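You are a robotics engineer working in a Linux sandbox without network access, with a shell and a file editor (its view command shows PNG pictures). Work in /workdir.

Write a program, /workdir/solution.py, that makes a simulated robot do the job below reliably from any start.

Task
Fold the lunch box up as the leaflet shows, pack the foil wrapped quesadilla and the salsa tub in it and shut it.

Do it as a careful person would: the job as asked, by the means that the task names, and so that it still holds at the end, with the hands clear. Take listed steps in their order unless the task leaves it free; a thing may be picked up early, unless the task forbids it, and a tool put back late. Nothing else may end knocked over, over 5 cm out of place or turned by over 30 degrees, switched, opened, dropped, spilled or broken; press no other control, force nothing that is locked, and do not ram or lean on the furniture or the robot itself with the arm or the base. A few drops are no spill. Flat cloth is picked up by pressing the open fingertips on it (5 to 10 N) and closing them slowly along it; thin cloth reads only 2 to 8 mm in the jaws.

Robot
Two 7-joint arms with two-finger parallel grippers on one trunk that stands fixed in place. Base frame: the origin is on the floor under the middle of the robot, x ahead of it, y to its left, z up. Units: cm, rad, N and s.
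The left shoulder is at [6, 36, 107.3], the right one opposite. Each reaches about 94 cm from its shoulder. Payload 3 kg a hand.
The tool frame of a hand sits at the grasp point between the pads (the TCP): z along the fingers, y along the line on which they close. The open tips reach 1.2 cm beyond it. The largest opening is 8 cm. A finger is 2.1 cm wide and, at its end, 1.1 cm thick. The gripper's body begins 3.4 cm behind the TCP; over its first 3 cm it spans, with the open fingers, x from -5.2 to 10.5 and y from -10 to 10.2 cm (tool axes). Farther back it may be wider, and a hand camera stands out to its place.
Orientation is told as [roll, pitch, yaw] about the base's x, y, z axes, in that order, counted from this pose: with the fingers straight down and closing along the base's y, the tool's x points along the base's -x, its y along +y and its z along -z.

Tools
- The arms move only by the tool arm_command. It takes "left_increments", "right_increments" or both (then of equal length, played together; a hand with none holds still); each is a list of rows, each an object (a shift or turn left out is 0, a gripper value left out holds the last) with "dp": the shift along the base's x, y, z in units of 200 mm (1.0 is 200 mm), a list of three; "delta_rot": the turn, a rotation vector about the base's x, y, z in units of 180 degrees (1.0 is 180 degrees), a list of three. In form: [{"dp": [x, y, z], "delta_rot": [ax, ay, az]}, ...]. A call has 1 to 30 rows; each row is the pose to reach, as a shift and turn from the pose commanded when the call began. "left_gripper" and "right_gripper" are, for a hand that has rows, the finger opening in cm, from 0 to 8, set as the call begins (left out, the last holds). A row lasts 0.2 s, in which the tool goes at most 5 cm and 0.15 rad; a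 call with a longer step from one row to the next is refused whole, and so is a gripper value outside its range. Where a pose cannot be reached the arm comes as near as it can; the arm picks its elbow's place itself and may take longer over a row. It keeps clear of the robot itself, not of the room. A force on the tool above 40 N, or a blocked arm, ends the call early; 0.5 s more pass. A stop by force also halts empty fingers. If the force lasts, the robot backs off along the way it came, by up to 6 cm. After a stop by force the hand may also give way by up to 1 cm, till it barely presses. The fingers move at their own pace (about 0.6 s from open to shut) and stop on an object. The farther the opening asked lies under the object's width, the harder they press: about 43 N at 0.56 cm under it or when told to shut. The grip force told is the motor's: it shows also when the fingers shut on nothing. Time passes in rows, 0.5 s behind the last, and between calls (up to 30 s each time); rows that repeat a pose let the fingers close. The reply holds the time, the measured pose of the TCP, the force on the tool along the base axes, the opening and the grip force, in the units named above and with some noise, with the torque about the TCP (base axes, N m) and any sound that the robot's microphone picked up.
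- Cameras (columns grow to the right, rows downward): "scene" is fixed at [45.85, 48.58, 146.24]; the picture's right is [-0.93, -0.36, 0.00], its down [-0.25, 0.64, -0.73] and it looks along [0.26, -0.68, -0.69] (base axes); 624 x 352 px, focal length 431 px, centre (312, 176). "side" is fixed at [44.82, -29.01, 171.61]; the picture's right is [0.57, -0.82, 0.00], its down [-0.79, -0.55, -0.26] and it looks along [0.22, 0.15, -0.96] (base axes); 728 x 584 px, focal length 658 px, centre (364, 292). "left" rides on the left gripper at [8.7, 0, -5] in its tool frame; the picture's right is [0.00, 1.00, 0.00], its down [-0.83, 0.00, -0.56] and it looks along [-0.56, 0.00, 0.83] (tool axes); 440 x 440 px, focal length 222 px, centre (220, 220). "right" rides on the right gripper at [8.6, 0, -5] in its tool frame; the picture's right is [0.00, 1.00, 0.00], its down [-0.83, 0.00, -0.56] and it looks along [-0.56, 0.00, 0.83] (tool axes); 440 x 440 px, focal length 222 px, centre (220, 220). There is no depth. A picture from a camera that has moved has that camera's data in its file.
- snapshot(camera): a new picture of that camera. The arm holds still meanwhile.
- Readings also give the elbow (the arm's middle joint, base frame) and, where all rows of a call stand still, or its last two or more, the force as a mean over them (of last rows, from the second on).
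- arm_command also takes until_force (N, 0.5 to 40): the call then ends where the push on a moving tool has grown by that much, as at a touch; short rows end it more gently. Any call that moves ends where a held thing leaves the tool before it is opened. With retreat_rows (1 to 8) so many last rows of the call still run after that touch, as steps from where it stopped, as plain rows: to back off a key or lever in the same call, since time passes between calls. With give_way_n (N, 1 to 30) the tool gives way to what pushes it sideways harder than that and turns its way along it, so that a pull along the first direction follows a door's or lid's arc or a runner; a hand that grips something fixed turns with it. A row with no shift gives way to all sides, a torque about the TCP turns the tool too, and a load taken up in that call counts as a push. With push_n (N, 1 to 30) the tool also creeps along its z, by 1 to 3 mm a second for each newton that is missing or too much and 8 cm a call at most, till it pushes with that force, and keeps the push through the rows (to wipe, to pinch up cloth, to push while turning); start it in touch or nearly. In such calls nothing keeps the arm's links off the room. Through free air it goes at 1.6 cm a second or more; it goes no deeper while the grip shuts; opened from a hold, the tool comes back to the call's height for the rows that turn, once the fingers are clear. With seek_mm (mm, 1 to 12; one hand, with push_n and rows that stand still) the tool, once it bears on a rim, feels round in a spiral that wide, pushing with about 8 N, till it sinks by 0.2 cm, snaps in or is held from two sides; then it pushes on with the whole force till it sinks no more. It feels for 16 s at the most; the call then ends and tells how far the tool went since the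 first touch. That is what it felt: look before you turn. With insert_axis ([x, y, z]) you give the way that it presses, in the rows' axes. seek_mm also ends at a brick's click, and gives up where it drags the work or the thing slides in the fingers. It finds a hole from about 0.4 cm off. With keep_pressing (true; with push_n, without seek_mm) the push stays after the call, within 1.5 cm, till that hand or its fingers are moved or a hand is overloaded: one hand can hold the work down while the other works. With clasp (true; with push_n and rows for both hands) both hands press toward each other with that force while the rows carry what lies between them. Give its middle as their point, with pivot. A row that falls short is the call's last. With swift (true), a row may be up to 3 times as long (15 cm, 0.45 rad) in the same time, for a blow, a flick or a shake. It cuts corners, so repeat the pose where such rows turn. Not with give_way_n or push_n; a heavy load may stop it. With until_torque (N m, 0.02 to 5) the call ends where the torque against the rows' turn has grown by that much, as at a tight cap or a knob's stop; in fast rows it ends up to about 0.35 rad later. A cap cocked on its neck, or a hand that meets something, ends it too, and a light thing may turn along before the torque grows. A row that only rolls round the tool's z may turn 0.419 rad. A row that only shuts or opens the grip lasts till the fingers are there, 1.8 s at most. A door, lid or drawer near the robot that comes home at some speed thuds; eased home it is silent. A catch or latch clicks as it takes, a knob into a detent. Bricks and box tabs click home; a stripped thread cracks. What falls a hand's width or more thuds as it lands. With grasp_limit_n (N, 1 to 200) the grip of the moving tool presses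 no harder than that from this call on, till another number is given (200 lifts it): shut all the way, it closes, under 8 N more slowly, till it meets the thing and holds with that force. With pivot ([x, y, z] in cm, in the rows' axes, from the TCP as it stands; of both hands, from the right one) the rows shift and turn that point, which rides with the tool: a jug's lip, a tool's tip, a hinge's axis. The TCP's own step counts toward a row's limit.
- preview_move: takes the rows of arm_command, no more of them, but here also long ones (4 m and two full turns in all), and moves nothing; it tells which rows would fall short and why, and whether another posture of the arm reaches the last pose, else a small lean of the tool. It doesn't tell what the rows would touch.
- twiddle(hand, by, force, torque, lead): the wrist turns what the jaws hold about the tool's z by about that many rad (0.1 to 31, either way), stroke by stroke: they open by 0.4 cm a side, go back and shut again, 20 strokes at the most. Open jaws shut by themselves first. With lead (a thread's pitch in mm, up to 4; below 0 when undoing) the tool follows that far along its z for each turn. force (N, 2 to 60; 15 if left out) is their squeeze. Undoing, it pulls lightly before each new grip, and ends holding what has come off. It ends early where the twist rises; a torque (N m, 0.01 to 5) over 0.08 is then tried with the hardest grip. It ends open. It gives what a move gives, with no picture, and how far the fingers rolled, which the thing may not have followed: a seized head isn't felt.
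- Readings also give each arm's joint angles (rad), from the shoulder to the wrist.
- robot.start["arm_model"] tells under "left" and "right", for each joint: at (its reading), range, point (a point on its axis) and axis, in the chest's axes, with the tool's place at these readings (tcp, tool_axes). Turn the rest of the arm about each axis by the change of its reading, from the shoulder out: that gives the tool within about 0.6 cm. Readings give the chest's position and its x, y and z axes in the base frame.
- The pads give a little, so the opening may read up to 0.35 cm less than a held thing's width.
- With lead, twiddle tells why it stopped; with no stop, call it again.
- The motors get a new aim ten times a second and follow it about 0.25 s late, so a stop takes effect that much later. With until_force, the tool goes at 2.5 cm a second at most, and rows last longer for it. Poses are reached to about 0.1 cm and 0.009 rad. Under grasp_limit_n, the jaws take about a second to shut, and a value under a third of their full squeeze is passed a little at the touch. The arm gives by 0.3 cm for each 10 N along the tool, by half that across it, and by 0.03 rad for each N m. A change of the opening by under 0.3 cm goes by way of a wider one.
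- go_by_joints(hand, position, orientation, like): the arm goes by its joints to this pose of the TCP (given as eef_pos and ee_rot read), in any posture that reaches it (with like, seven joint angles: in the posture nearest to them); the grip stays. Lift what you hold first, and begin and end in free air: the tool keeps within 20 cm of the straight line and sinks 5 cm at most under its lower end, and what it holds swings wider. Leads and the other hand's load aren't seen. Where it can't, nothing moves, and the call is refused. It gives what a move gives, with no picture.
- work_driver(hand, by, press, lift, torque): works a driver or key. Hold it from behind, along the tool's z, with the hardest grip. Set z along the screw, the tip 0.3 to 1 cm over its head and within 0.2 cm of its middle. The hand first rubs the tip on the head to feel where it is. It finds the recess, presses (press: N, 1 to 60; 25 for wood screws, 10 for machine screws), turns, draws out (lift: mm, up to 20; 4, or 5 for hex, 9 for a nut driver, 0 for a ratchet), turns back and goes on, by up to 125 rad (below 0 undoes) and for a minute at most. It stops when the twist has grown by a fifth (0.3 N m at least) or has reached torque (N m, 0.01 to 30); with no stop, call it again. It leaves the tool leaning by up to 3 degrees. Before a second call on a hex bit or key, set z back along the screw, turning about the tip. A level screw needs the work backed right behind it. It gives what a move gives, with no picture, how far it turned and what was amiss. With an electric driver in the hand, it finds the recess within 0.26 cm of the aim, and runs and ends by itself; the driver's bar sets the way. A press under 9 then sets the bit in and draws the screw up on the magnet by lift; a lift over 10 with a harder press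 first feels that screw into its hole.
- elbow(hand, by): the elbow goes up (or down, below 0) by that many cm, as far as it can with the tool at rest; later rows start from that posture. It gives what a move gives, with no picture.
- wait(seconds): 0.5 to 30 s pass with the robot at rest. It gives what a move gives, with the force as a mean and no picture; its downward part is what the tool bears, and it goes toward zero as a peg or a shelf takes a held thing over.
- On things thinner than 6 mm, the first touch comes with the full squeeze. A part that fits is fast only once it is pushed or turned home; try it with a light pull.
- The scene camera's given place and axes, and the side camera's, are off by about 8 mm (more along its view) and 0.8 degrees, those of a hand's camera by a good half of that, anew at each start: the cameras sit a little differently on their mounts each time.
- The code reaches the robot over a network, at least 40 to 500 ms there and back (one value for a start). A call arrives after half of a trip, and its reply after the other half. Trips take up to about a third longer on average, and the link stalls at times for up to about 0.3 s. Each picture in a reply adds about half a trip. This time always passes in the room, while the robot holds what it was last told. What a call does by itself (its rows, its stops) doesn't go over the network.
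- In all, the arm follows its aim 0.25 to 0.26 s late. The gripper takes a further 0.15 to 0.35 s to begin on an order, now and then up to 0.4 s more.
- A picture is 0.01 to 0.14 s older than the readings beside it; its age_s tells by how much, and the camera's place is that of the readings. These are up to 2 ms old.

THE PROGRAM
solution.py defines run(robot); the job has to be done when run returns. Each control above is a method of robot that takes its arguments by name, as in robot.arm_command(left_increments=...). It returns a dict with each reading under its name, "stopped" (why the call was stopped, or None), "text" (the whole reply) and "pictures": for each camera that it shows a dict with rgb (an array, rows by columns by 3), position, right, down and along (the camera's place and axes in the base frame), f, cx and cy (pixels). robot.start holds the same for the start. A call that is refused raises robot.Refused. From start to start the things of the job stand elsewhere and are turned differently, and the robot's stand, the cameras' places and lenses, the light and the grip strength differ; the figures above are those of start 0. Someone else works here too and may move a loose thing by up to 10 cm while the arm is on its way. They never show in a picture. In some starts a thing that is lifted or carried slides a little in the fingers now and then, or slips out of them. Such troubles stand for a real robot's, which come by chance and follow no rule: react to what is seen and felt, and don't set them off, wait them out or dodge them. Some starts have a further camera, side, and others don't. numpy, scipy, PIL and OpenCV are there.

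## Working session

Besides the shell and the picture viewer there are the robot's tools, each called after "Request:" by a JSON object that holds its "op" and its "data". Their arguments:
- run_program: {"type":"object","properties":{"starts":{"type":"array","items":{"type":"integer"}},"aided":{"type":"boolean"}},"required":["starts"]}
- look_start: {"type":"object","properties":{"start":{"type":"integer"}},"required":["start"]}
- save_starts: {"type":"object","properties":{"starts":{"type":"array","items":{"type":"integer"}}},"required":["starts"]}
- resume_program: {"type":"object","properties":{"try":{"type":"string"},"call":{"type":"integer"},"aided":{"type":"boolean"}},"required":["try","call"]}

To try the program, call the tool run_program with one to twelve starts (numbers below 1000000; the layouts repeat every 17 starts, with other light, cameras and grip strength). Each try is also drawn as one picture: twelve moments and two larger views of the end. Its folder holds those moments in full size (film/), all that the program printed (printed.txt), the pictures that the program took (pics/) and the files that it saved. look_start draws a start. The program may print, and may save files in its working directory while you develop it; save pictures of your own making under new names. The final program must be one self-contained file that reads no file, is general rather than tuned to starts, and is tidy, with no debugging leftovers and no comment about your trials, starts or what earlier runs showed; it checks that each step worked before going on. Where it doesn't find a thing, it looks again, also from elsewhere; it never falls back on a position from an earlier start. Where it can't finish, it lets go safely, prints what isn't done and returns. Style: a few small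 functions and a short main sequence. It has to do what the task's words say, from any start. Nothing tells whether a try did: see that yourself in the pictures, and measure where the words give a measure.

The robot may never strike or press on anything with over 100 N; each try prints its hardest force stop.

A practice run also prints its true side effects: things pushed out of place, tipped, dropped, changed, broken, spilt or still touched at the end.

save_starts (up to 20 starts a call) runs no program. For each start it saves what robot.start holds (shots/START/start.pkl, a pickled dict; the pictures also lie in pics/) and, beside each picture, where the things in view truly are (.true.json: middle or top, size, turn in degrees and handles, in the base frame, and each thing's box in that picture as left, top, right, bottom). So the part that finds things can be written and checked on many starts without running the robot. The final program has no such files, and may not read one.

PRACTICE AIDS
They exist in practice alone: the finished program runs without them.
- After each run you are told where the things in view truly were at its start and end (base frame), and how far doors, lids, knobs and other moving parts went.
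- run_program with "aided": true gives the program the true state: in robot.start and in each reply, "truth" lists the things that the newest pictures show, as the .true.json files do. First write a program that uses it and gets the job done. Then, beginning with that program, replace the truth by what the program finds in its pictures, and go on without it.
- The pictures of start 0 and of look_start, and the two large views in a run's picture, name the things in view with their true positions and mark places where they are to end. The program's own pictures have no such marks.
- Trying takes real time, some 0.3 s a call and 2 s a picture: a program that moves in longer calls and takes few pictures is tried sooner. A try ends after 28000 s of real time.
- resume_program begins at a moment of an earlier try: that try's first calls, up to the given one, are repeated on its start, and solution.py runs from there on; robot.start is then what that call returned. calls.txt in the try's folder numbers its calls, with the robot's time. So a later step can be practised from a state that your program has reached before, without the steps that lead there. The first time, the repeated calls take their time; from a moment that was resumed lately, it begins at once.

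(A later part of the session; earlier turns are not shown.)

```bash
cd /workdir && sed -n '425,640p' runs/120_start137/calls.txt | cut -c1-170; ls runs/120_start137/pics/*.png | tail -60 | xargs -n1 basename | tr '\n' ' '; ls runs/120_start137/film
```

```text
425 657.9 s go_by_joints
426 658.7 s arm_command
427 659.7 s arm_command
428 661.1 s arm_command
429 662.1 s arm_command
430 663.3 s arm_command
431 666.2 s go_by_joints
432 667.2 s arm_command
433 671.6 s arm_command
434 674.3 s arm_command
435 675.9 s arm_command
436 676.9 s arm_command
437 678.8 s arm_command
438 682.6 s go_by_joints
439 683.6 s arm_command
440 688.0 s arm_command
441 690.0 s arm_command
442 691.4 s arm_command
443 693.0 s arm_command
444 694.1 s arm_command
445 697.5 s go_by_joints
446 697.6 s snapshot
447 699.1 s arm_command
448 701.5 s go_by_joints
449 702.5 s arm_command
450 705.7 s arm_command
451 707.3 s arm_command
452 708.9 s arm_command
453 711.0 s arm_command
454 711.8 s arm_command
455 712.6 s arm_command
456 714.8 s arm_command
457 717.8 s arm_command
458 720.4 s arm_command
459 722.6 s arm_command
460 723.6 s arm_command
461 725.0 s arm_command
462 725.8 s arm_command
463 726.6 s arm_command
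464 727.4 s arm_command
465 728.8 s arm_command
466 729.8 s arm_command
467 731.0 s arm_command
468 731.8 s arm_command
469 732.6 s arm_command
470 733.4 s arm_command
471 734.2 s arm_command
472 735.4 s arm_command
473 736.1 s arm_command
474 737.1 s arm_command
475 738.5 s arm_command
476 741.6 s go_by_joints
477 742.5 s arm_command
478 744.1 s arm_command
479 746.6 s go_by_joints
480 749.2 s arm_command
481 749.3 s snapshot
482 749.5 s snapshot
483 751.9 s arm_command
484 752.0 s snapshot
485 752.1 s snapshot
486 757.8 s arm_command
487 757.9 s snapshot
488 758.1 s snapshot
489 761.2 s arm_command
490 761.3 s snapshot
491 761.5 s snapshot
492 786.8 s arm_command
493 789.9 s go_by_joints
494 790.9 s arm_command
495 795.3 s arm_command
496 797.3 s arm_command
497 798.3 s arm_command
498 799.3 s arm_command
499 800.5 s arm_command
500 801.3 s arm_command
501 802.0 s arm_command
502 802.8 s arm_command
503 803.8 s arm_command
504 804.8 s arm_command
505 806.2 s arm_command
506 807.0 s arm_command
507 807.8 s arm_command
508 808.8 s arm_command
509 810.6 s arm_command
510 813.5 s go_by_joints
511 816.3 s go_by_joints
512 818.8 s arm_command
513 818.8 s snapshot
514 819.0 s snapshot
515 821.5 s arm_command
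516 821.5 s snapshot
517 821.7 s snapshot
518 827.2 s arm_command
519 827.2 s snapshot
520 827.4 s snapshot
521 830.5 s arm_command
522 830.6 s snapshot
523 830.7 s snapshot
524 856.1 s arm_command
525 859.2 s go_by_joints
526 860.2 s arm_command
527 864.6 s arm_command
528 867.2 s arm_command
529 869.1 s go_by_joints
530 870.1 s arm_command
531 871.1 s arm_command
532 872.3 s arm_command
533 873.1 s arm_command
534 873.9 s arm_command
535 874.7 s arm_command
536 875.7 s arm_command
537 876.7 s arm_command
538 877.8 s arm_command
539 878.6 s arm_command
540 879.6 s arm_command
541 880.6 s arm_command
542 882.2 s arm_command
543 885.1 s go_by_joints
544 887.9 s go_by_joints
545 890.3 s arm_command
546 890.4 s snapshot
547 890.6 s snapshot
548 893.0 s arm_command
549 893.1 s snapshot
550 893.3 s snapshot
551 898.7 s arm_command
552 898.8 s snapshot
553 899.0 s snapshot
554 902.0 s arm_command
555 902.1 s snapshot
556 902.3 s snapshot
557 924.9 s arm_command
558 928.2 s go_by_joints
559 929.2 s arm_command
560 933.5 s arm_command
561 935.5 s arm_command
562 936.5 s arm_command
563 937.5 s arm_command
564 938.9 s arm_command
565 939.7 s arm_command
566 940.5 s arm_command
567 941.2 s arm_command
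568 942.2 s arm_command
569 943.2 s arm_command
570 944.4 s arm_command
571 945.2 s arm_command
572 946.0 s arm_command
573 947.0 s arm_command
574 948.6 s arm_command
575 951.5 s go_by_joints
576 954.4 s go_by_joints
577 956.9 s arm_command
578 957.0 s snapshot
579 957.1 s snapshot
580 959.6 s arm_command
581 959.6 s snapshot
582 959.8 s snapshot
583 965.2 s arm_command
584 965.3 s snapshot
585 965.5 s snapshot
586 968.6 s arm_command
587 968.6 s snapshot
588 968.8 s snapshot
589 985.1 s arm_command
590 988.2 s go_by_joints
591 989.2 s arm_command
592 993.6 s arm_command
593 995.6 s arm_command
594 996.6 s arm_command
595 997.6 s arm_command
596 998.8 s arm_command
597 999.6 s arm_command
598 1000.4 s arm_command
599 1001.3 s arm_command
600 1002.3 s arm_command
601 1003.3 s arm_command
602 1004.7 s arm_command
603 1005.5 s arm_command
604 1006.3 s arm_command
605 1007.3 s arm_command
606 1008.9 s arm_command
607 1011.8 s go_by_joints
608 1014.6 s go_by_joints
609 1017.0 s arm_command
610 1017.1 s snapshot
611 1017.3 s snapshot
612 1019.7 s arm_command
613 1019.8 s snapshot
614 1020.0 s snapshot
615 1025.4 s arm_command
616 1025.5 s snapshot
617 1025.7 s snapshot
618 1028.7 s arm_command
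619 1028.8 s snapshot
620 1029.0 s snapshot
621 1049.0 s arm_command
622 1052.1 s go_by_joints
623 1053.1 s arm_command
624 1057.5 s arm_command
625 1059.5 s arm_command
626 1060.5 s arm_command
627 1061.5 s arm_command
628 1062.7 s arm_command
629 1063.5 s arm_command
630 1064.3 s arm_command
631 1065.1 s arm_command
632 1066.1 s arm_command
633 1067.1 s arm_command
634 1068.2 s arm_command
635 1069.0 s arm_command
636 1069.8 s arm_command
282_left.png 296_right.png 325_right.png 337_left.png 356_left.png 370_left.png 372_left.png 397_left.png 409_right.png 417_right.png 421_right.png 425_right.png 430_right.png 435_right.png 439_left.png 452_right.png 457_right.png 461_left.png 469_left.png 495_right.png 531_left.png 532_right.png 534_left.png 535_right.png 537_left.png 538_right.png 540_left.png 541_right.png 564_left.png 565_right.png 567_left.png 568_right.png 570_left.png 571_right.png 574_left.png 575_right.png 599_left.png 600_right.png 602_left.png 603_right.png 605_left.png 606_right.png 608_left.png 609_right.png 632_left.png 633_right.png 635_left.png 636_right.png 638_left.png 639_right.png 641_left.png 642_right.png 665_left.png 666_right.png 668_left.png 669_right.png 671_left.png 672_right.png 674_left.png 675_right.png 00_0s.png
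01_45s.png
02_79s.png
03_124s.png
04_177s.png
05_249s.png
06_346s.png
07_477s.png
08_658s.png
09_787s.png
10_925s.png
11_1070s.png
```

```bash
cd /workdir && cat src/a_core.py src/c_job.py
```

```text
"""Folds the flat lunch box up, packs the quesadilla and the salsa tub in it and shuts it.

Lengths are in cm, angles in degrees. Places on the box are given as (u, v, w): from the middle of its floor
toward the working arm's own side, toward the lid, and up. So one routine serves either arm.
"""
import re
from contextlib import suppress
from itertools import product

import cv2
import numpy as np
from scipy.optimize import least_squares
from scipy.spatial.transform import Rotation

X, Y, Z = np.eye(3)
DOWN = np.diag([-1., 1., -1.])


class Failed(Exception):
    """A step did not do what it should."""


def check(ok, problem):
    if not ok:
        raise Failed(problem)


# ---------------------------------------------------------------- geometry

def sind(a):
    return np.sin(np.radians(a))


def cosd(a):
    return np.cos(np.radians(a))


def wrap(a):
    return (a + 180) % 360 - 180


def rot(axis, a):
    return Rotation.from_rotvec(np.radians(a) * axis).as_matrix()


def turn_between(start, end):
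    return Rotation.from_matrix(end @ start.T).as_rotvec()


def hand(camera, lean=0., roll=0.):
    """Fingers down with the camera at this azimuth; lean tilts the wrist away from the camera, roll across it."""
    return rot(Z, camera + 180) @ rot(Y, lean) @ rot(X, roll) @ DOWN


def keyed(a, table):
    """The table's other columns, interpolated at a in its first."""
    first, *others = np.transpose(table)
    return [np.interp(a, first, column) for column in others]


class Frame:
    """A place and a turn on the table; with side -1 it is mirrored, for the left arm."""

    def __init__(self, origin, yaw, side=1):
        self.origin, self.yaw, self.side = np.array(origin, float), yaw, side
        self.axes = rot(Z, yaw) @ np.diag([side, 1, 1])

    def of(self, arm):
        return Frame(self.origin, self.yaw, arm.side)

    def point(self, local):
        return self.origin + np.asarray(local, float) @ self.axes.T

    def local(self, point):
        return (point - self.origin) @ self.axes

    def pose(self, local, turn, tool_point=(0, 0, 1.2)):
        """The tool pose that puts a point of the tool, by default the middle of its tips, at this place."""
        turn = self.axes @ turn
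        return self.point(local) - turn @ tool_point, turn @ np.diag([1, self.side, 1])

    def offset(self, pose, by):
        return pose[0] + self.axes @ by, pose[1]


# ---------------------------------------------------------------- arms

def rows_through(start, paths, step, turn):
    """Cuts the arms' paths into rows of poses that are at most step and turn apart."""
    rows = [start]
    for goals in zip(*paths):
        legs = [(p, R, q - p, turn_between(R, S)) for (p, R), (q, S) in zip(rows[-1], goals)]
        count = max(max(1, np.linalg.norm(d) / step, np.linalg.norm(r) / turn) for _, _, d, r in legs)
        for f in np.linspace(0, 1, int(np.ceil(count)) + 1)[1:]:
            rows.append([(p + f * d, Rotation.from_rotvec(f * r).as_matrix() @ R) for p, R, d, r in legs])
    return rows[1:]


class Rig:
    """The robot, its last reply and the clicks that it has heard."""

    def __init__(self, robot):
        self.robot, self.reply, self.clicks = robot, robot.start, 0
        self.left, self.right = self.arms = Arm(self, 'left', -1), Arm(self, 'right', 1)
        self.left.other, self.right.other = self.right, self.left

    def call(self, control, **arguments):
        try:
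            self.reply = {**self.reply, 'stopped': None, 'text': '', **getattr(self.robot, control)(**arguments)}
        except self.robot.Refused as refusal:
            raise Failed(f'the robot refused: {refusal}')
        self.clicks += ' '.join(re.findall('heard.*', self.reply['text'])).count('click')
        if self.reply['stopped']:
            for arm in self.arms:
                arm.aim = arm.pose
        return self.reply['stopped']

    def play(self, paths, step=4.5, turn=.14, jolts=0, **options):
        """Moves arms together along lists of poses.

        The move goes on after a thing has left the fingers, and after as many other stops as there may be jolts.
        """
        rows = rows_through([arm.aim for arm in paths], paths.values(), step, turn)
        while rows:
            part = rows[:30]
            for arm, poses in zip(paths, zip(*part)):
                p, R = arm.aim
                options[arm.name + '_increments'] = [
                    dict(dp=((q - p) / 20).tolist(), delta_rot=(turn_between(R, S) / np.pi).tolist()) for q, S in poses]
                arm.aim = poses[-1]
            stopped = self.call('arm_command', **options)
            if stopped:
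                jolts -= 'left the tool' not in stopped
                check(jolts >= 0, stopped)
                row = min([len(part), *map(int, re.findall(r'row (\d+)', stopped))])
                rows = rows_through([arm.aim for arm in paths], zip(*rows[row - 1:]), step, turn)
            else:
                rows = rows[30:]
        for arm in paths:
            miss = np.linalg.norm(arm.pose[0] - arm.aim[0])
            short = miss > 2 and 'push_n' not in options
            if short or 'push_n' in options or (miss > .4 and np.linalg.norm(arm.force) < 3):
                arm.find_aim()
            check(not short, f'the {arm.name} arm fell short')


class Arm:
    def __init__(self, rig, name, side):
        self.rig, self.name, self.side = rig, name, side
        self.aim = self.pose

    def reading(self, name):
        return np.array(self.rig.reply[f'{self.name}_{name}'], float)

    @property
    def pose(self):
        return self.reading('eef_pos'), Rotation.from_euler('xyz', self.reading('ee_rot')).as_matrix() @ DOWN

    @property
    def force(self):
        return self.reading('contact_force')

    @property
    def gap(self):
        return float(self.reading('finger_gap'))

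    def find_aim(self):
        """The motors aim at the measured pose, less what the arm gives under its load."""
        p, R = self.pose
        self.aim = p - R @ (self.force @ R * [.015, .015, .03]), R

    def move(self, *path, grip=None, **options):
        if grip is not None:
            options[self.name + '_gripper'] = min(grip, 8)
        self.rig.play({self: path}, **options)

    def stay(self, rows=2, **options):
        self.move(*[self.aim] * rows, **options)

    def shift(self, by, **options):
        self.move((self.aim[0] + by, self.aim[1]), **options)

    def reach(self, *path, **options):
        """Moves, then takes out the error that is left."""
        self.move(*path, **options)
        if np.linalg.norm(self.pose[0] - path[-1][0]) > .07:
            self.aim = self.pose
            self.move(path[-1])

    def feel(self, *path, force=5):
        """Goes slowly along a path. Tells whether it got to the end without meeting anything."""
        with suppress(Failed):
            self.move(*path, step=.35, until_force=force)
            return True

    def chain(self, angles):
        """The tool's place and axes, and the places of the joints, at these joint angles."""
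        start = self.rig.robot.start
        model, place, turn, joints = start['arm_model'][self.name], np.array(start['chest position']), np.eye(3), []
        for axis, point, a in zip(np.array(model['axis']), model['point'], angles - model['at']):
            joints.append(place + turn @ point)
            turn = turn @ rot(axis, np.degrees(a))
            place = joints[-1] - turn @ point
        return place + turn @ model['tcp'], turn @ np.transpose(model['tool_axes']), joints

    def posture(self, pose, elbow_out, twist):
        """Joint angles for a pose, with the elbow that far outside the upright plane through shoulder and tool.

        The forearm's twist is near the given one, or with None for the elbow just that.
        """
        (p, R), k = pose, -self.side
        low, high = np.transpose(self.rig.robot.start['arm_model'][self.name]['range'])
        shoulder = self.chain(low)[2][1]
        bearing = np.arctan2(p[1] - shoulder[1], p[0] - shoulder[0])
        roll = (k * (np.arctan2(R[1, 0], R[0, 0]) - bearing) + np.pi - 2.35) % (2 * np.pi) - 3.93
        usual = np.array([-k * bearing, .3, 0, 2.2, twist, .6, roll - twist])
        outward = k * np.array([-np.sin(bearing), np.cos(bearing), 0])

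        def misfit(angles):
            place, axes, joints = self.chain(angles)
            swivel = angles[4] - usual[4] if elbow_out is None else .2 * ((joints[3] - shoulder) @ outward - elbow_out)
            return np.r_[place - p, 20 * turn_between(R, axes), swivel, .05 * (angles - usual)]
        first = np.clip(usual, low + .1, high - .1)
        return least_squares(misfit, first, bounds=(low + .05, high - .05), xtol=1e-4, ftol=1e-4).x

    def fly(self, pose, via=0 * Z, grip=None, elbow_out=0., twist=0., rise=True):
        """Goes by the joints to a place off the pose, in a posture fit for the work there, and straight on to it."""
        over = pose[0] + via
        if rise and self.aim[0][2] < over[2] - .5:
            self.shift((over[2] - self.aim[0][2]) * Z)
        if grip is not None and abs(self.gap - grip) > .3:
            self.stay(grip=grip)
        stopped = self.rig.call('go_by_joints', hand=self.name, position=over.tolist(),
                                orientation=Rotation.from_matrix(pose[1] @ DOWN).as_euler('xyz').tolist(),
                                like=self.posture(pose, elbow_out, twist).tolist())
        self.aim = self.pose
        check(not stopped, stopped)
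        if via.any():
            self.move(pose)

    def rise(self, height):
        """Goes straight up, a little at a time, and does not let the elbow swing out."""
        for z in np.arange(height, self.aim[0][2] + .5, -4)[::-1]:
            if abs(self.reading('elbow')[1]) > 40:
                self.rig.call('elbow', hand=self.name, by=30)
            self.shift((z - self.aim[0][2]) * Z)

    def press(self, newtons):
        """From 5 mm above the card, presses on it with this force and none sideways."""
        self.shift(-(.5 + newtons / 50) * Z, step=.2)
        for _ in range(3):
            error = self.force - newtons * Z
            if np.abs(error).max() < 2.2:
                break
            self.move(*[(self.aim[0] + np.clip(error / [50, 50, 32], -.4, .4), self.aim[1])] * 3)

    def bear_down(self, newtons):
        """Presses straight down and keeps that up till the hand is moved again."""
        self.stay(8, push_n=newtons, insert_axis=[0, 0, -1], keep_pressing=True)

    def ease_off(self, newtons):
        """Lifts the hand by small steps till it presses down no harder than this."""
        for _ in range(15):
            if self.force[2] > newtons:
                higher = self.aim[0] + np.clip((self.force[2] - newtons) / 30, .05, .3) * Z
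                self.move(*[(higher, self.aim[1])] * 5, jolts=1)

    def let_go(self, back, gap):
        self.stay(grip=gap, grasp_limit_n=200)
        self.shift(-back * self.aim[1][:, 2])


# ---------------------------------------------------------------- keeping track of things

class Job(Rig):
    """The robot with what it knows of the table, the box, the side in it of each packed food, and what it holds."""

    def __init__(self, robot):
        super().__init__(robot)
        self.sight, self.box = Sight(), Thing('lunch box', lunch_box())
        self.quesadilla, self.tub = self.food = Thing('quesadilla', QUESADILLA), Thing('salsa tub', TUB)
        self.pictures, self.packed = [], {}
        self.holder = self.grip = self.carried = self.edge = self.right_end = self.bare = None

    def call(self, control, **arguments):
        stopped, holder = super().call(control, **arguments), self.holder
        if holder and (holder.gap < .12 or f'{holder.name} hand): the held thing left' in (stopped or '')):
            self.holder = self.grip = None
            raise Failed('the box slipped out')
        return stopped

    def at(self, x, y):
        """The frame of a box that stands there, square to the robot."""
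        return Frame((x, y, self.sight.table), -90)

    def frame(self, arm):
        return self.box.frame.of(arm)

    def snap(self, *arms, gap=0.):
        pictures = []
        for arm in arms:
            self.call('snapshot', camera=arm.name)
            pictures.append(Picture(self.reply['pictures'][arm.name], arm.name, gap))
        return pictures

    def survey(self):
        """Pictures the table all round from above."""
        def pose(arm, camera):
            return self.at(50, -10).of(arm).pose((19, 0, 28), hand(camera))
        for arm in self.arms:
            arm.fly(pose(arm, 270), grip=8)
        self.pictures = []
        for camera in (200, 270, 450, 360):
            self.play({arm: [pose(arm, 360), pose(arm, camera)] if camera == 450 else [pose(arm, camera)]
                       for arm in self.arms})
            self.pictures += self.snap(*self.arms)

    def find_box(self, pictures, creases=(), spread=40, **options):
        box = self.box
        yaws = np.arange(-spread, spread, 4) + (box.frame.yaw if box.frame else 0)
        box.frame = self.sight.search(box, pictures, yaws)[1]
        check(self.sight.fit(box, pictures, creases, **options) > .5, 'the box is not in sight')

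    def others(self, food):
        """The rest of the food that is known to lie on the table."""
        return [other for other in self.food if other.frame and other not in (food, *self.packed)]

    def find_food(self, food, pictures):
        """Searches all of the table that the right arm serves, except where the other things are."""
        panels = self.box.corners(self.box.frame, self.box.folds)
        blocked = [corners[0] for corners in panels if corners[..., 2].min() < self.sight.table + 1]
        blocked += [other.outline for other in self.others(food)]
        blocked += [rectangle(0, 120, 10, 60), rectangle(0, 120, -90, self.right_end), rectangle(0, self.edge, -90, 60)]
        yaws, before, found = range(0, 360, 10) if food is self.quesadilla else [0], food.frame, []
        for _ in range(4):
            score, food.frame = self.sight.search(food, pictures, yaws, blocked)
            blocked.append(food.outline)
            found.append((self.sight.fit(food, pictures, reaches=(8, 5, 4)) * (score > .2), food.frame))
            if found[-1][0] > .75:
                break
        _, food.frame = max((.64, before), *found, key=lambda result: result[0])
        check(food.frame is not before, f'the {food.name} is not in sight')

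    def find_in_box(self, food):
        """Tells whether the food has fallen into the part of the open box that should still be empty."""
        self.view(self.left, 17.5)
        frame = self.look(self.left, fly=False).of(self.right)
        side = self.packed.get(self.quesadilla, 0)
        place = self.sight.spot(*self.snap(self.left), frame, 1.4 if side < 0 else -3.9, -.7 if side > 0 else 8.4)
        if place is not None:
            food.frame = Frame((*place[:2], self.sight.table), 0)
        return place is not None

    def find_loose_food(self):
        """Finds the food that is not packed, and maps where the table would be bare without it."""
        self.bare = np.uint8(self.sight.map(self.pictures, 0, like_wood) > .4)
        loose = [food for food in self.food if food not in self.packed]
        for food in loose:
            if not (food is loose[0] and self.box.folds['left inner'] and self.find_in_box(food)):
                self.find_food(food, [picture for picture in self.pictures if picture.camera == 'right'])
                self.sight.paint(self.bare, food.outline, 1)

    def park(self, arm):
        arm.fly(self.at(52, -10).of(arm).pose((23, 0, 23), hand(0)))

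    def view(self, arm, u=15., rise=True):
        x, y, _ = self.box.frame.origin
        arm.fly(self.at(np.clip(x + 2, 44, 56), y).of(arm).pose((u, 0, 23), hand(0)), elbow_out=1 - arm.side, rise=rise)

    def look(self, arm, expected=None, folded=(), fly=True):
        """Measures where the box is and the creases for which an angle is expected, and checks the folded ones."""
        if fly:
            self.view(arm)
        box, pictures = self.box, self.snap(arm)
        box.folds.update(expected or {})
        check(self.sight.fit(box, pictures, list(expected or ())) > .5, 'the box is not as expected')
        for crease in folded:
            if not self.sight.shows_folded(box, pictures[0], crease):
                box.folds[crease] = 0
                raise Failed(f'the {crease} is not folded')
        return self.frame(arm)
```

```bash
cd /workdir && python3 - <<'E'
from PIL import Image
d='runs/120_start137/pics/'
n=['452_right','457_right','461_left','469_left','495_right','531_left','532_right','534_left','535_right','537_left','538_right','540_left']
W=Image.new('RGB',(4*440,3*440))
for i,k in enumerate(n):
    W.paste(Image.open(d+k+'.png').convert('RGB'),((i%4)*440,(i//4)*440))
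W.save('/tmp/m137.png')
E
grep -n "snapshot" runs/120_start137/calls.txt | sed -n '25,60p' | cut -d: -f2 | tr '\n' ';'; cat dev/ed.py; cat res.sh; cat src/probe.py | head -80
```

```text
155 233.3 s snapshot;171 252.9 s snapshot;182 265.7 s snapshot;195 292.8 s snapshot;201 308.8 s snapshot;203 310.5 s snapshot;216 332.2 s snapshot;222 341.0 s snapshot;235 356.4 s snapshot;243 372.7 s snapshot;245 373.8 s snapshot;258 395.2 s snapshot;285 442.1 s snapshot;296 455.1 s snapshot;314 494.6 s snapshot;327 515.8 s snapshot;329 517.0 s snapshot;353 558.5 s snapshot;364 572.2 s snapshot;372 584.0 s snapshot;376 588.4 s snapshot;380 591.4 s snapshot;384 594.8 s snapshot;389 599.9 s snapshot;393 606.3 s snapshot;405 627.9 s snapshot;410 632.5 s snapshot;414 637.9 s snapshot;422 651.7 s snapshot;446 697.6 s snapshot;481 749.3 s snapshot;482 749.5 s snapshot;484 752.0 s snapshot;485 752.1 s snapshot;487 757.9 s snapshot;488 758.1 s snapshot;def sub(path, old, new, count=1):
    s=open(path).read(); assert s.count(old)>=1, (path, old); open(path,'w').write(s.replace(old,new,count))
def cut(path, first, until, new):
    s=open(path).read(); i=s.index(first); j=s.index(until,i+1) if until else len(s); open(path,'w').write(s[:i]+new+s[j:])
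A,B,C,D=[f'/workdir/src/{n}.py' for n in ('a_core','b_sight','c_job','d_steps')]
#!/bin/bash
# res.sh RUN STEP [LAST_STEP] [extra files]: build a dev solution that starts at that step of that run
cd /workdir; (echo "STATE = $(cat runs/$1/state$(printf %02d $2).txt)"; echo "LAST_STEP = ${3:-99}") > /tmp/state.py; ./mkd.sh /tmp/state.py "${@:4}"; grep -o "'call': [0-9]*" /tmp/state.py


# ---------------------------------------------------------------- DEV PROBE
import pickle, sys
np.set_printoptions(precision=2, suppress=True, linewidth=200)
LOG = open('log.txt', 'w'); TRUTH = {}; FRESH = set(); COUNT = [0]; LAST = {}
def say(*a): print(*a, file=LOG, flush=True)
def note(r):
    t = r.get('truth')
    if t:
        if isinstance(t, dict): t = t.get('things', t)
        TRUTH.update({x['name']: x for x in t}); FRESH.clear(); FRESH.update(x['name'] for x in t)
def abbr(n): return ''.join(w[0] for w in n[10:].split()).upper() if n != 'lunch box lid' else 'LID'
def truebox(): t = TRUTH['lunch box']; return Frame([*t['centre'][:2], 74.], t['yaw'])
def angles():
    if 'lunch box' not in TRUTH: return ''
    b = TRUTH['lunch box']
    return ' '.join(f"{abbr(n)}={t['now']:.0f}{'' if n in FRESH else '?'}" for n, t in sorted(TRUTH.items()) if 'now' in t and abs(t['now']) > 1.5) + f" @{b['centre'][0]},{b['centre'][1]},{b['yaw']:.0f}" + (f" tilt{b['tilt']}" if b['tilt'] else '') + foods()
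def foods():
    o = ''
    for n, k in (('foil wrapped quesadilla', 'Q'), ('salsa tub', 'T')):
        if n in FRESH:
            l = truebox().local(np.array(TRUTH[n]['centre']))
            if abs(l[0]) < 9 and abs(l[1]) < 7: o += f' {k}({l[0]:.1f},{l[1]:.1f},{l[2]:.1f})'
            elif STEP[0] in (1, 2, 12, 13): o += f" {k}{TRUTH[n]['centre']}{TRUTH[n]['yaw']:.0f}"
    return o
def caller():
    f = sys._getframe(2)
    while f.f_back and (f.f_code.co_qualname.startswith(('Rig.', 'Arm.', '_', 'Job.call', 'Job.snap', 'Job.look', 'Job.view', 'Job.park', 'Job.find', 'grip_card', 'lift_off', 'stand_on', 'carry_food')) or f.f_code.co_name[0] == '<'): f = f.f_back
    return f'{f.f_code.co_name}:{f.f_lineno-f.f_code.co_firstlineno}'
_call0 = Rig.call
def _call(self, control, **a):
    if not COUNT[0]: note(self.robot.start)
    where = caller()
    try: stopped = _call0(self, control, **a)
    except Failed as e: say('   REFUSED', where, str(e)[:300]); raise
    COUNT[0] += 1; r = self.reply; note(r); o = f'[{COUNT[0]}] {where}'; f = lambda v, n=2: ' '.join(f'{x:.{n}f}' for x in v)
    for arm in self.arms:
        p, F = arm.pose[0], arm.force
        if arm.name in LAST and np.linalg.norm(p-LAST[arm.name][0]) < .05 and np.linalg.norm(F) < 2.5 and abs(arm.gap-LAST[arm.name][1]) < .2: continue
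        LAST[arm.name] = p, arm.gap
        if 'lunch box' in TRUTH: B = truebox().of(arm); p, F = B.local(p), F @ B.axes
        o += f' {arm.name[0]}[{f(p, 1)}] F[{f(F, 1)}] g{arm.gap:.2f}'
        q = arm.reading('joint angles')
        if abs(q[4]) > 2.4 or q[5] < -.45: o += f' q[{f(q, 1)}]'
    extra = [l for l in r['text'].split('\n') if ':' not in l[:22] and not l.startswith(('left_', 'right_', 'stops so far')) and 'joints allow' not in l and l]
    say(o, '|', angles(), *re.findall('heard.*', r['text']))
    if stopped: say('   STOP', stopped[:130], '|', ' '.join(extra)[len(stopped):][:300], *[f(arm.reading('joint angles'), 1) for arm in self.arms if 'blocked' in stopped])
    elif extra and control == 'arm_command': say('   NOTE', ' '.join(extra)[:300])
    if control == 'snapshot':
        keep = {k: v for k, v in r.items() if k not in ('text', 'truth', 'pictures')}
        pickle.dump(dict(where=where, picture=r['pictures'][a['camera']], camera=a['camera'], reply=keep, truth=dict(TRUTH), fresh=set(FRESH)), open(f'look{COUNT[0]:03d}.pkl', 'wb'))
    return stopped
Rig.call = _call

OVERRIDE = False; RETRY = True
NAMES={'front':'front wall','back':'back wall','lid':'lid','tuck':'tuck flap',**{f'{s} {a}':f'{s} {b}' for s in('left','right') for a,b in (('side','outer wall'),('rim','wall top'),('inner','inner wall'),('front ear','front ear'),('back ear','back ear'),('wing','lid wing'))}}
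def truefold(c): return TRUTH.get('lunch box '+NAMES[c], {}).get('now', 0.)
_fit0 = Sight.fit
def _fit(self, thing, pictures, creases=(), **k):
    if sys._getframe(1).f_code.co_name == 'best_fit': return _fit0(self, thing, pictures, creases, **k)
    prior = dict(frame=(*thing.frame.origin, thing.frame.yaw), folds=dict(thing.folds), creases=list(creases), error=dict(self.error), wood=dict(self.wood), table=self.table, thing=thing.name, options=k)
    pickle.dump(prior, open(f'fit{COUNT[0]:03d}_{thing.name[:4]}.pkl', 'wb'))
    q = _fit0(self, thing, pictures, creases, **k); n = {'quesadilla': 'foil wrapped quesadilla'}.get(thing.name, thing.name); t = TRUTH.get(n)
    o = f'   FIT {caller()} {thing.name} q={q:.2f}'
    if t:
        B = Frame([*t['centre'][:2], 74.], t['yaw']); o += f" err {B.local(thing.frame.origin)} {wrap(thing.frame.yaw-B.yaw):.1f}{'' if n in FRESH else '?'} prior {B.local(np.array(prior['frame'][:3]))[:2]}"
        o += ''.join(f' {c} {thing.folds[c]:.0f}/{truefold(c):.0f}' for c in creases)
        if OVERRIDE and n == 'lunch box' and len(pictures) == 1:
            thing.frame = Frame([*t['centre'][:2], self.table], t['yaw']); thing.folds.update({c: truefold(c) for c in creases}); q = .9
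    else: o += f' at {thing.frame.origin} {wrap(thing.frame.yaw):.0f} ' + ''.join(f' {c} {thing.folds[c]:.0f}' for c in creases)
    say(o); return q
Sight.fit = _fit
_again0 = Sight.find_again
def _again(self, thing, pictures, creases):
    pickle.dump(dict(frame=(*thing.frame.origin, thing.frame.yaw), folds=dict(thing.folds), creases=list(creases), error=dict(self.error), wood=dict(self.wood), table=self.table, thing=thing.name, options={}), open(f'fit{COUNT[0]:03d}_lunc.pkl', 'wb'))
    ok = _again0(self, thing, pictures, creases); B = truebox()
    say('   FIT recover lunch box', ok, B.local(thing.frame.origin), round(wrap(thing.frame.yaw-B.yaw)), *[f'{c} {thing.folds[c]:.0f}/{truefold(c):.0f}' for c in creases]); return ok
Sight.find_again = _again
_Failed0 = Failed.__init__
```

View /tmp/m137.png

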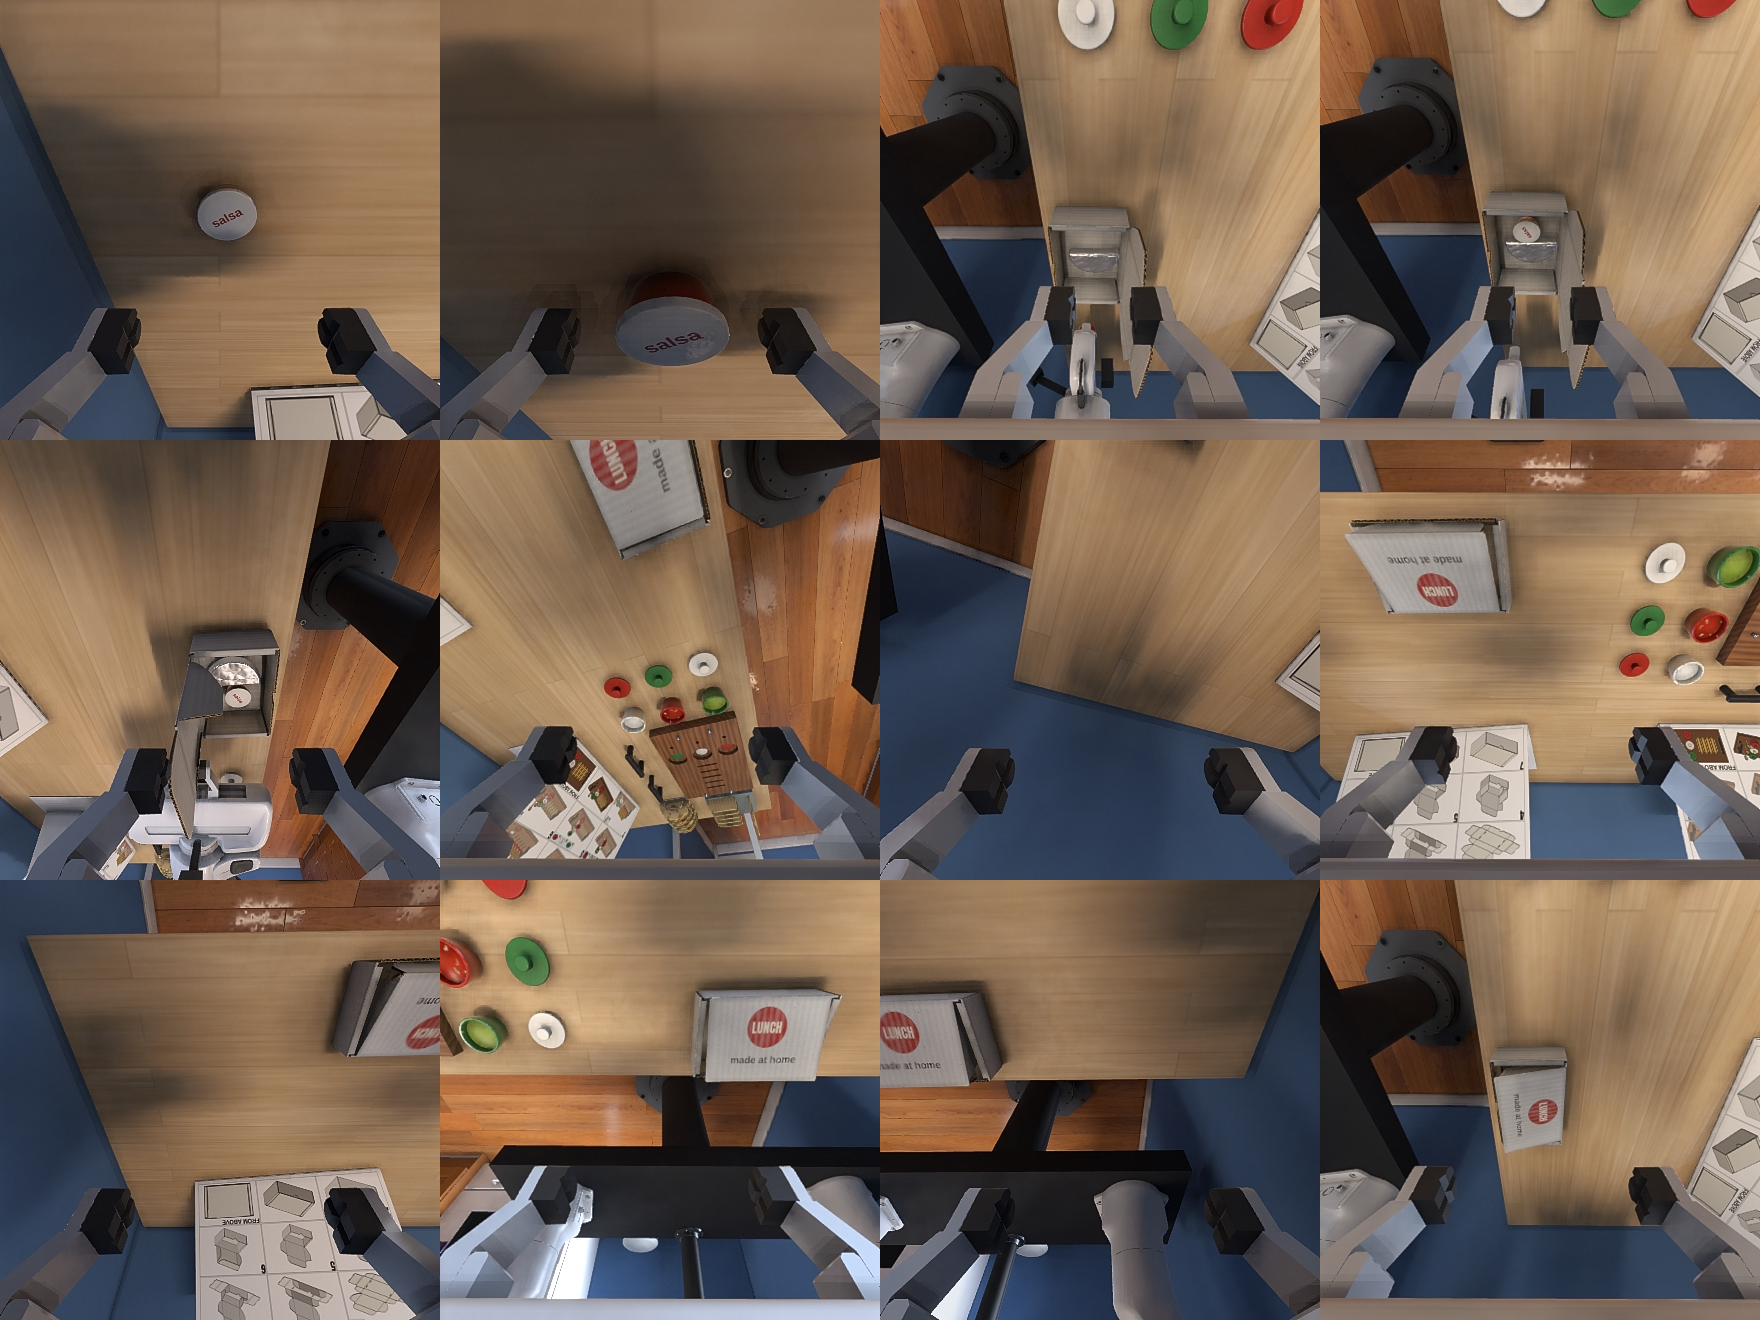

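```bash
cd /workdir && python3 - <<'E'
for r,n in (('120_start137',445),('120_start136',None),('120_start135',None)):
    L=[l.split() for l in open(f'runs/{r}/calls.txt') if l[0].isdigit()]
    sn=[i for i,l in enumerate(L) if l[-1]=='snapshot']
    i=n if n else sn[-3]
    print(r,[ (L[k][0],L[k][-1][:2],round(float(L[k][1])-float(L[k-1][1]),1)) for k in range(i,min(i+36,len(L)))])
E
sed -n '/^class Sight/,$p' src/b_sight.py; sed -n '80,200p' src/probe.py
```

```text
120_start137 [('446', 'sn', 0.1), ('447', 'ar', 1.5), ('448', 'go', 2.4), ('449', 'ar', 1.0), ('450', 'ar', 3.2), ('451', 'ar', 1.6), ('452', 'ar', 1.6), ('453', 'ar', 2.1), ('454', 'ar', 0.8), ('455', 'ar', 0.8), ('456', 'ar', 2.2), ('457', 'ar', 3.0), ('458', 'ar', 2.6), ('459', 'ar', 2.2), ('460', 'ar', 1.0), ('461', 'ar', 1.4), ('462', 'ar', 0.8), ('463', 'ar', 0.8), ('464', 'ar', 0.8), ('465', 'ar', 1.4), ('466', 'ar', 1.0), ('467', 'ar', 1.2), ('468', 'ar', 0.8), ('469', 'ar', 0.8), ('470', 'ar', 0.8), ('471', 'ar', 0.8), ('472', 'ar', 1.2), ('473', 'ar', 0.7), ('474', 'ar', 1.0), ('475', 'ar', 1.4), ('476', 'go', 3.1), ('477', 'ar', 0.9), ('478', 'ar', 1.6), ('479', 'go', 2.5), ('480', 'ar', 2.6), ('481', 'sn', 0.1)]
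120_start136 [('461', 'sn', 0.1), ('462', 'ar', 1.7), ('463', 'go', 2.4), ('464', 'ar', 1.0), ('465', 'ar', 3.0), ('466', 'ar', 1.8), ('467', 'ar', 1.6), ('468', 'ar', 2.0), ('469', 'ar', 0.8), ('470', 'ar', 2.2), ('471', 'ar', 3.0), ('472', 'ar', 2.2), ('473', 'ar', 2.1), ('474', 'ar', 1.7), ('475', 'ar', 1.0), ('476', 'ar', 1.4), ('477', 'ar', 1.0), ('478', 'ar', 1.4), ('479', 'ar', 1.0), ('480', 'go', 1.3), ('481', 'sn', 0.1), ('482', 'ar', 2.7), ('483', 'go', 1.4), ('484', 'ar', 0.8), ('485', 'ar', 3.5), ('486', 'ar', 1.3), ('487', 'ar', 1.5), ('488', 'go', 1.1), ('489', 'sn', 0.1)]
120_start135 [('425', 'sn', 0.1), ('426', 'ar', 1.7), ('427', 'go', 2.5), ('428', 'ar', 0.9), ('429', 'ar', 3.0), ('430', 'ar', 1.8), ('431', 'ar', 1.6), ('432', 'ar', 1.9), ('433', 'ar', 0.8), ('434', 'ar', 0.8), ('435', 'ar', 2.2), ('436', 'ar', 3.0), ('437', 'ar', 2.2), ('438', 'ar', 2.0), ('439', 'ar', 1.1), ('440', 'ar', 1.2), ('441', 'ar', 1.3), ('442', 'ar', 1.0), ('443', 'ar', 1.4), ('444', 'ar', 1.7), ('445', 'go', 1.9), ('446', 'sn', 0.1), ('447', 'ar', 3.1), ('448', 'go', 1.4), ('449', 'ar', 0.7), ('450', 'ar', 3.4), ('451', 'ar', 1.4), ('452', 'ar', 1.4), ('453', 'go', 1.1), ('454', 'sn', 0.1)]
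class Sight:
    """Finds things by their outlines against the wood, and learns how the cameras sit on the hands."""

    CELL = .4

    def __init__(self):
        self.error = dict(left=np.zeros(6), right=np.zeros(6))
        self.wood, self.table = {}, 74.
        self.xs, self.ys = np.arange(10, 100, self.CELL), np.arange(-80, 45, self.CELL)

    def learn_wood(self, pictures):
        for camera in self.error:
            colours = np.array([p.colour[:len(p.colour) * 2 // 3] for p in pictures if p.camera == camera])
            counts, bins = np.histogram(colours, 50, (.2, .7))
            peak = bins[np.convolve(counts, np.ones(9), 'same').argmax()]
            self.wood[camera] = np.median(colours[abs(colours - peak) < .1])

    def map(self, pictures, height, measure):
        """A measure of the warmth all over a level plane, averaged over the pictures with the nearest foremost."""
        grid = np.stack(np.broadcast_arrays(self.xs[:, None], self.ys, self.table + height), -1)
        warmth = np.array([p.warmth(p.pixels(grid, self.error[p.camera]), self.wood[p.camera]) for p in pictures])
        weights = np.isfinite(warmth) * [(np.linalg.norm(grid - p.place, axis=2) / 40) ** -6 for p in pictures]
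        return np.float32(np.nansum(weights * measure(warmth).clip(0, 1), 0) / (weights.sum(0) + 1e-3))

    def table_sides(self, pictures):
        """The x of the table's front edge and the y of its right end."""
        bare = self.map(pictures, 0, like_wood)
        rise = np.r_[-np.ones(5), np.ones(5)]
        front = np.correlate(bare[:, abs(self.ys) < 35].mean(1), rise, 'same')[self.xs < 55].argmax()
        right = np.correlate(bare[front:front + 75].mean(0), rise, 'same')[self.ys < -35].argmax()
        return self.xs[front] - self.CELL / 2, self.ys[right] - self.CELL / 2

    def search(self, thing, pictures, yaws, blocked=()):
        """The best match of the thing's footprint on the whole table, as score and frame."""
        large = len(thing.panels) > 1
        pale = self.map(pictures, thing.height, lambda warmth: 1.5 - 2 * warmth if large else .65 - .7 * warmth)
        for outline in blocked:
            cv2.fillConvexPoly(pale, self.cells(outline), 0, shift=4)
        best, half = (-1, None), 70 if large else 20
        for yaw in yaws:
            inside = np.zeros((2 * half + 1,) * 2, np.float32)
            for corners in thing.corners(Frame((0, 0, 0), yaw), thing.folds):
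                if corners[..., 2].max() < 2.5:
                    cv2.fillConvexPoly(inside, self.cells(corners[0], -half * self.CELL), 1, shift=4)
            ring = cv2.dilate(inside, cv2.getStructuringElement(cv2.MORPH_ELLIPSE, (5, 5))) - inside
            score = cv2.filter2D(pale, -1, inside / inside.sum() - ring / ring.sum())
            i, j = np.unravel_index(score.argmax(), score.shape)
            if score[i, j] > best[0]:
                best = score[i, j], Frame((self.xs[i], self.ys[j], self.table), yaw)
        return best

    def fills_outline(self, thing, picture):
        """Tells whether the top of a lying thing shows pale all over where it is believed to be."""
        top = thing.corners(thing.frame, thing.folds)[0][1]
        points = top.mean(0) + np.linspace(.4, .9, 6)[:, None, None] * (top - top.mean(0))
        warmth = picture.warmth(picture.pixels(points, self.error[picture.camera]), self.wood[picture.camera])
        return (warmth < .6).sum() > .85 * np.isfinite(warmth).sum()

    def spot(self, picture, frame, first, last):
        """The place on the box's floor, between these u, where a thing breaks the card's even shade, or None."""
        places = frame.point(np.moveaxis(np.mgrid[first:last:.25, -3.25:3.3:.25, 1.1:2], 0, -1)[:, :, 0])
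        x, y = np.float32(np.moveaxis(picture.pixels(places, self.error[picture.camera]), -1, 0))
        grain = abs(cv2.Sobel(cv2.remap(picture.shade, x, y, cv2.INTER_LINEAR), -1, 1, 1))
        grain = cv2.GaussianBlur(np.clip(grain / .032 - .25, 0, 1), (0, 0), 5, borderType=cv2.BORDER_CONSTANT)
        weights = np.maximum(grain - .5 * grain.max(), 0)
        return np.average(places.reshape(-1, 3), 0, weights.ravel()) if grain.max() > .33 else None

    def paint(self, image, outline, value):
        """Fills an outline on a map, with a margin."""
        cv2.fillConvexPoly(image, self.cells(outline), value, shift=4)
        cv2.polylines(image, [self.cells(outline)], True, value, 7, shift=4)

    def cells(self, points, corner=None):
        return np.int32(16 * (points[:, :2] - (corner or (self.xs[0], self.ys[0])))[:, ::-1] / self.CELL)

    def edges(self, corners, picture, reach):
        """Pairs points on the expected outline with the nearest change from card to wood across it."""
        polygons = [picture.pixels(c, self.error[picture.camera]).clip(-3000, 3000) for c in corners]
        covered, samples, first = np.zeros(picture.colour.shape, np.uint8), [], 0
        for solid, polygon in zip(corners, polygons):
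            cv2.fillConvexPoly(covered, cv2.convexHull(np.int32(16 * polygon.reshape(-1, 2))), 1, shift=4)
            count = solid.shape[1]
            for a, b in zip(range(count), np.roll(range(count), -1)):
                along = polygon[1, b] - polygon[1, a]
                normal = np.array([along[1], -along[0]]) / (np.linalg.norm(along) + 1e-9)
                normal *= np.sign(normal @ (polygon[1, a] - polygon[1].mean(0)))
                face = first + count * int(normal @ (polygon[1, a] - polygon[0, a]) > 0)
                number = 1 + int(min(np.linalg.norm(solid[0, b] - solid[0, a]) / .6, np.linalg.norm(along) / 3))
                samples += [(face + a, face + b, (i + .5) / number, *normal) for i in range(number)]
            first += 2 * count
        samples = np.reshape(samples, (-1, 5))
        at, normals = picture.pixels(on_edges(corners, samples), self.error[picture.camera]), samples[:, 3:]
        offsets = np.arange(-reach - 2, reach + 2.1, .5)
        lines = np.float32(at[:, None] + normals[:, None] * offsets[:, None])
        profile = picture.warmth(lines, self.wood[picture.camera]).clip(-.4, 1.2)
        hidden = cv2.remap(covered, lines[..., 0], lines[..., 1], cv2.INTER_NEAREST)[:, abs(offsets - 3) < 1.1].any(1)
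        visible = ~hidden & np.isfinite(profile[:, abs(offsets) < 3]).all(1)
        rise = np.nan_to_num(np.diff(profile))
        step = cv2.filter2D(rise, -1, np.array([[.3, .7, 1, 1, 1, 1, 1, .7, .3]]), borderType=cv2.BORDER_CONSTANT)
        middles = offsets[1:] - .25
        peak = (step - .15 * abs(middles) / reach).argmax(1)
        weights = np.maximum(rise, 0) * (abs(middles - middles[peak, None]) < 2.1) + 1e-9
        found = visible & (step[np.arange(len(peak)), peak] > .2)
        targets = (at * normals).sum(1) + weights @ middles / weights.sum(1)
        return samples[found], targets[found], visible.sum()

    def fit(self, thing, pictures, creases=(), reaches=(16, 8, 4, 3), calibrate=False):
        """Moves the thing and these creases onto the pictured outline. Returns the share of it that matches."""
        frame, folds = thing.frame, thing.folds
        first = np.r_[frame.origin[:2], frame.yaw, [folds[c] for c in creases]]
        doubt = np.r_[3, 3, 10, [15] * len(creases)]
        if calibrate:
            first, doubt = np.r_[first, np.zeros(12)], np.r_[doubt, [.35] * 12]

        def place(x):
            if calibrate:
                self.error = dict(left=x[-12:-6], right=x[-6:])
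            thing.frame, thing.folds = Frame((*x[:2], self.table), x[2]), {**folds, **dict(zip(creases, x[3:]))}
            return thing.corners(thing.frame, thing.folds)

        def misfit(x):
            corners = place(x)
            errors = [(p.pixels(on_edges(corners, samples), self.error[p.camera]) * samples[:, 3:]).sum(1) - targets
                      for p, (samples, targets, _) in zip(pictures, pairs)]
            return np.concatenate(errors + [(x - first) / doubt])
        x = first
        for reach in reaches:
            corners = place(x)
            pairs = [self.edges(corners, p, reach) for p in pictures]
            x = least_squares(misfit, x, loss='cauchy', f_scale=reach / 4, x_scale=doubt, max_nfev=8).x
            x = x.clip(first - 4 * doubt, first + 4 * doubt)
        slack = np.repeat([1 + .15 * p.focal / np.linalg.norm(p.place - frame.origin) for p in pictures],
                          [len(samples) for samples, _, _ in pairs])
        return (abs(misfit(x)[:-len(x)]) < slack).sum() / (6 + sum(visible for _, _, visible in pairs))

    def shows_folded(self, thing, picture, crease):
        """Tells whether the picture agrees better with the crease folded, as believed, than with it flat."""
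        def agreement(folds):
            samples, _, visible = self.edges(thing.corners(thing.frame, folds), picture, 3)
            return 2 * len(samples) - visible
        return agreement(thing.folds) > agreement({**thing.folds, crease: 0})

    def best_fit(self, thing, pictures, creases, guesses):
        """Fits the thing from each guess at its frame and folds, till one matches well. The first wins a near tie."""
        results = []
        for thing.frame, thing.folds in guesses:
            results.append((self.fit(thing, pictures, creases) + .03 * (not results), thing.frame, thing.folds))
            if results[-1][0] > .87:
                break
        match, thing.frame, thing.folds = max(results, key=lambda result: result[0])
        return match

    def find_again(self, thing, pictures, creases):
        """Tries other angles for these creases, then other places nearby. Tells whether it found the thing."""
        frame, folds = thing.frame, thing.folds
        shifts = sorted(product(range(-8, 9, 4), range(-8, 9, 4), [0]), key=np.linalg.norm)
        places = [Frame(frame.origin + shift, frame.yaw + turn) for turn in (0, -20, 20) for shift in shifts]
        for tried in (places[:1], places):
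            self.best_fit(thing, pictures[-2:], (), [(place, folds) for place in tried])
            for crease in creases:
                guesses = [(thing.frame, {**thing.folds, crease: a}) for a in (thing.folds[crease], 10, 35, 60, 85)]
                match = self.best_fit(thing, pictures, [crease], guesses)
            if match > .6:
                return True
        thing.frame, thing.folds = frame, folds
        return False


def on_edges(corners, samples):
    """The points that samples name by two corners and a fraction of the way between them."""
    points = np.vstack([c.reshape(-1, 3) for c in corners])
    start, end = points[samples[:, :2].T.astype(int)]
    return start + samples[:, 2:3] * (end - start)
_Failed0 = Failed.__init__
def _Failed(self, *a): _Failed0(self, *a); say('   FAILED', caller(), str(a[0])[:200])
Failed.__init__ = _Failed
_attempt0 = attempt
STATE = None; STEP = [-1]; LAST_STEP = 99
def fr(f): return None if f is None else (*map(float, f.origin), float(f.yaw))
def state_of(job):
    S = job.sight
    return dict(step=STEP[0], call=COUNT[0], error={k: v.tolist() for k, v in S.error.items()}, wood={k: float(v) for k, v in S.wood.items()}, table=float(S.table),
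                box=fr(job.box.frame), folds={k: float(v) for k, v in job.box.folds.items()}, food=[fr(f.frame) for f in job.food], edge=job.edge and float(job.edge), right_end=job.right_end and float(job.right_end),
                holder=job.holder and job.holder.name, grip=next((n for n in ('CARRYING', 'LEANING', 'UPRIGHT', 'LOCKED') if globals()[n] is job.grip), None), packed=len(job.packed),
                aims={a.name: (a.aim[0].tolist(), a.aim[1].tolist()) for a in job.arms}, readings={k: np.asarray(v).tolist() for k, v in job.reply.items() if k.startswith(('left_', 'right_'))})
def restore(job, s):
    S = job.sight; S.error = {k: np.array(v) for k, v in s['error'].items()}; S.wood, S.table = s['wood'], s['table']; F = lambda f: Frame(f[:3], f[3])
    job.box.frame = F(s['box']); job.box.folds.update(s['folds']); job.edge, job.right_end = s['edge'], s['right_end']
    for f, x in zip(job.food, s['food']): f.frame = F(x)
    job.holder = s['holder'] and getattr(job, s['holder']); job.grip = s['grip'] and globals()[s['grip']]; job.packed = dict(zip(job.food[:s['packed']], (1, -1))); COUNT[0] = s['call']
    for a in job.arms: a.aim = tuple(map(np.array, s['aims'][a.name]))
    note(job.robot.start); job.bare = np.uint8((S.xs[:, None] > job.edge) & (S.xs[:, None] < 68) & (S.ys > job.right_end))
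_Rig0 = Rig.__init__
def _Rig(self, robot):
    if STATE:
        robot.start = {**STATE['readings'], 'time_s': 0, 'arm_model': STATE['arm_model'], 'chest position': [0, 0, 107.3], **robot.start}
    _Rig0(self, robot)
Rig.__init__ = _Rig
def attempt(job, step, *a):
    STEP[0] += 1
    if STATE and STEP[0] < STATE['step'] or STEP[0] > LAST_STEP: return
    if STATE and STEP[0] == STATE['step']: restore(job, STATE)
    open(f'state{STEP[0]:02d}.txt', 'w').write(repr({**state_of(job), 'arm_model': job.robot.start['arm_model']}))
    say('==', STEP[0], step.__name__, 't', job.reply['time_s'])
    if RETRY: return _attempt0(job, step, *a)
    try: step(job, *a)
    except Failed as e: return e
```

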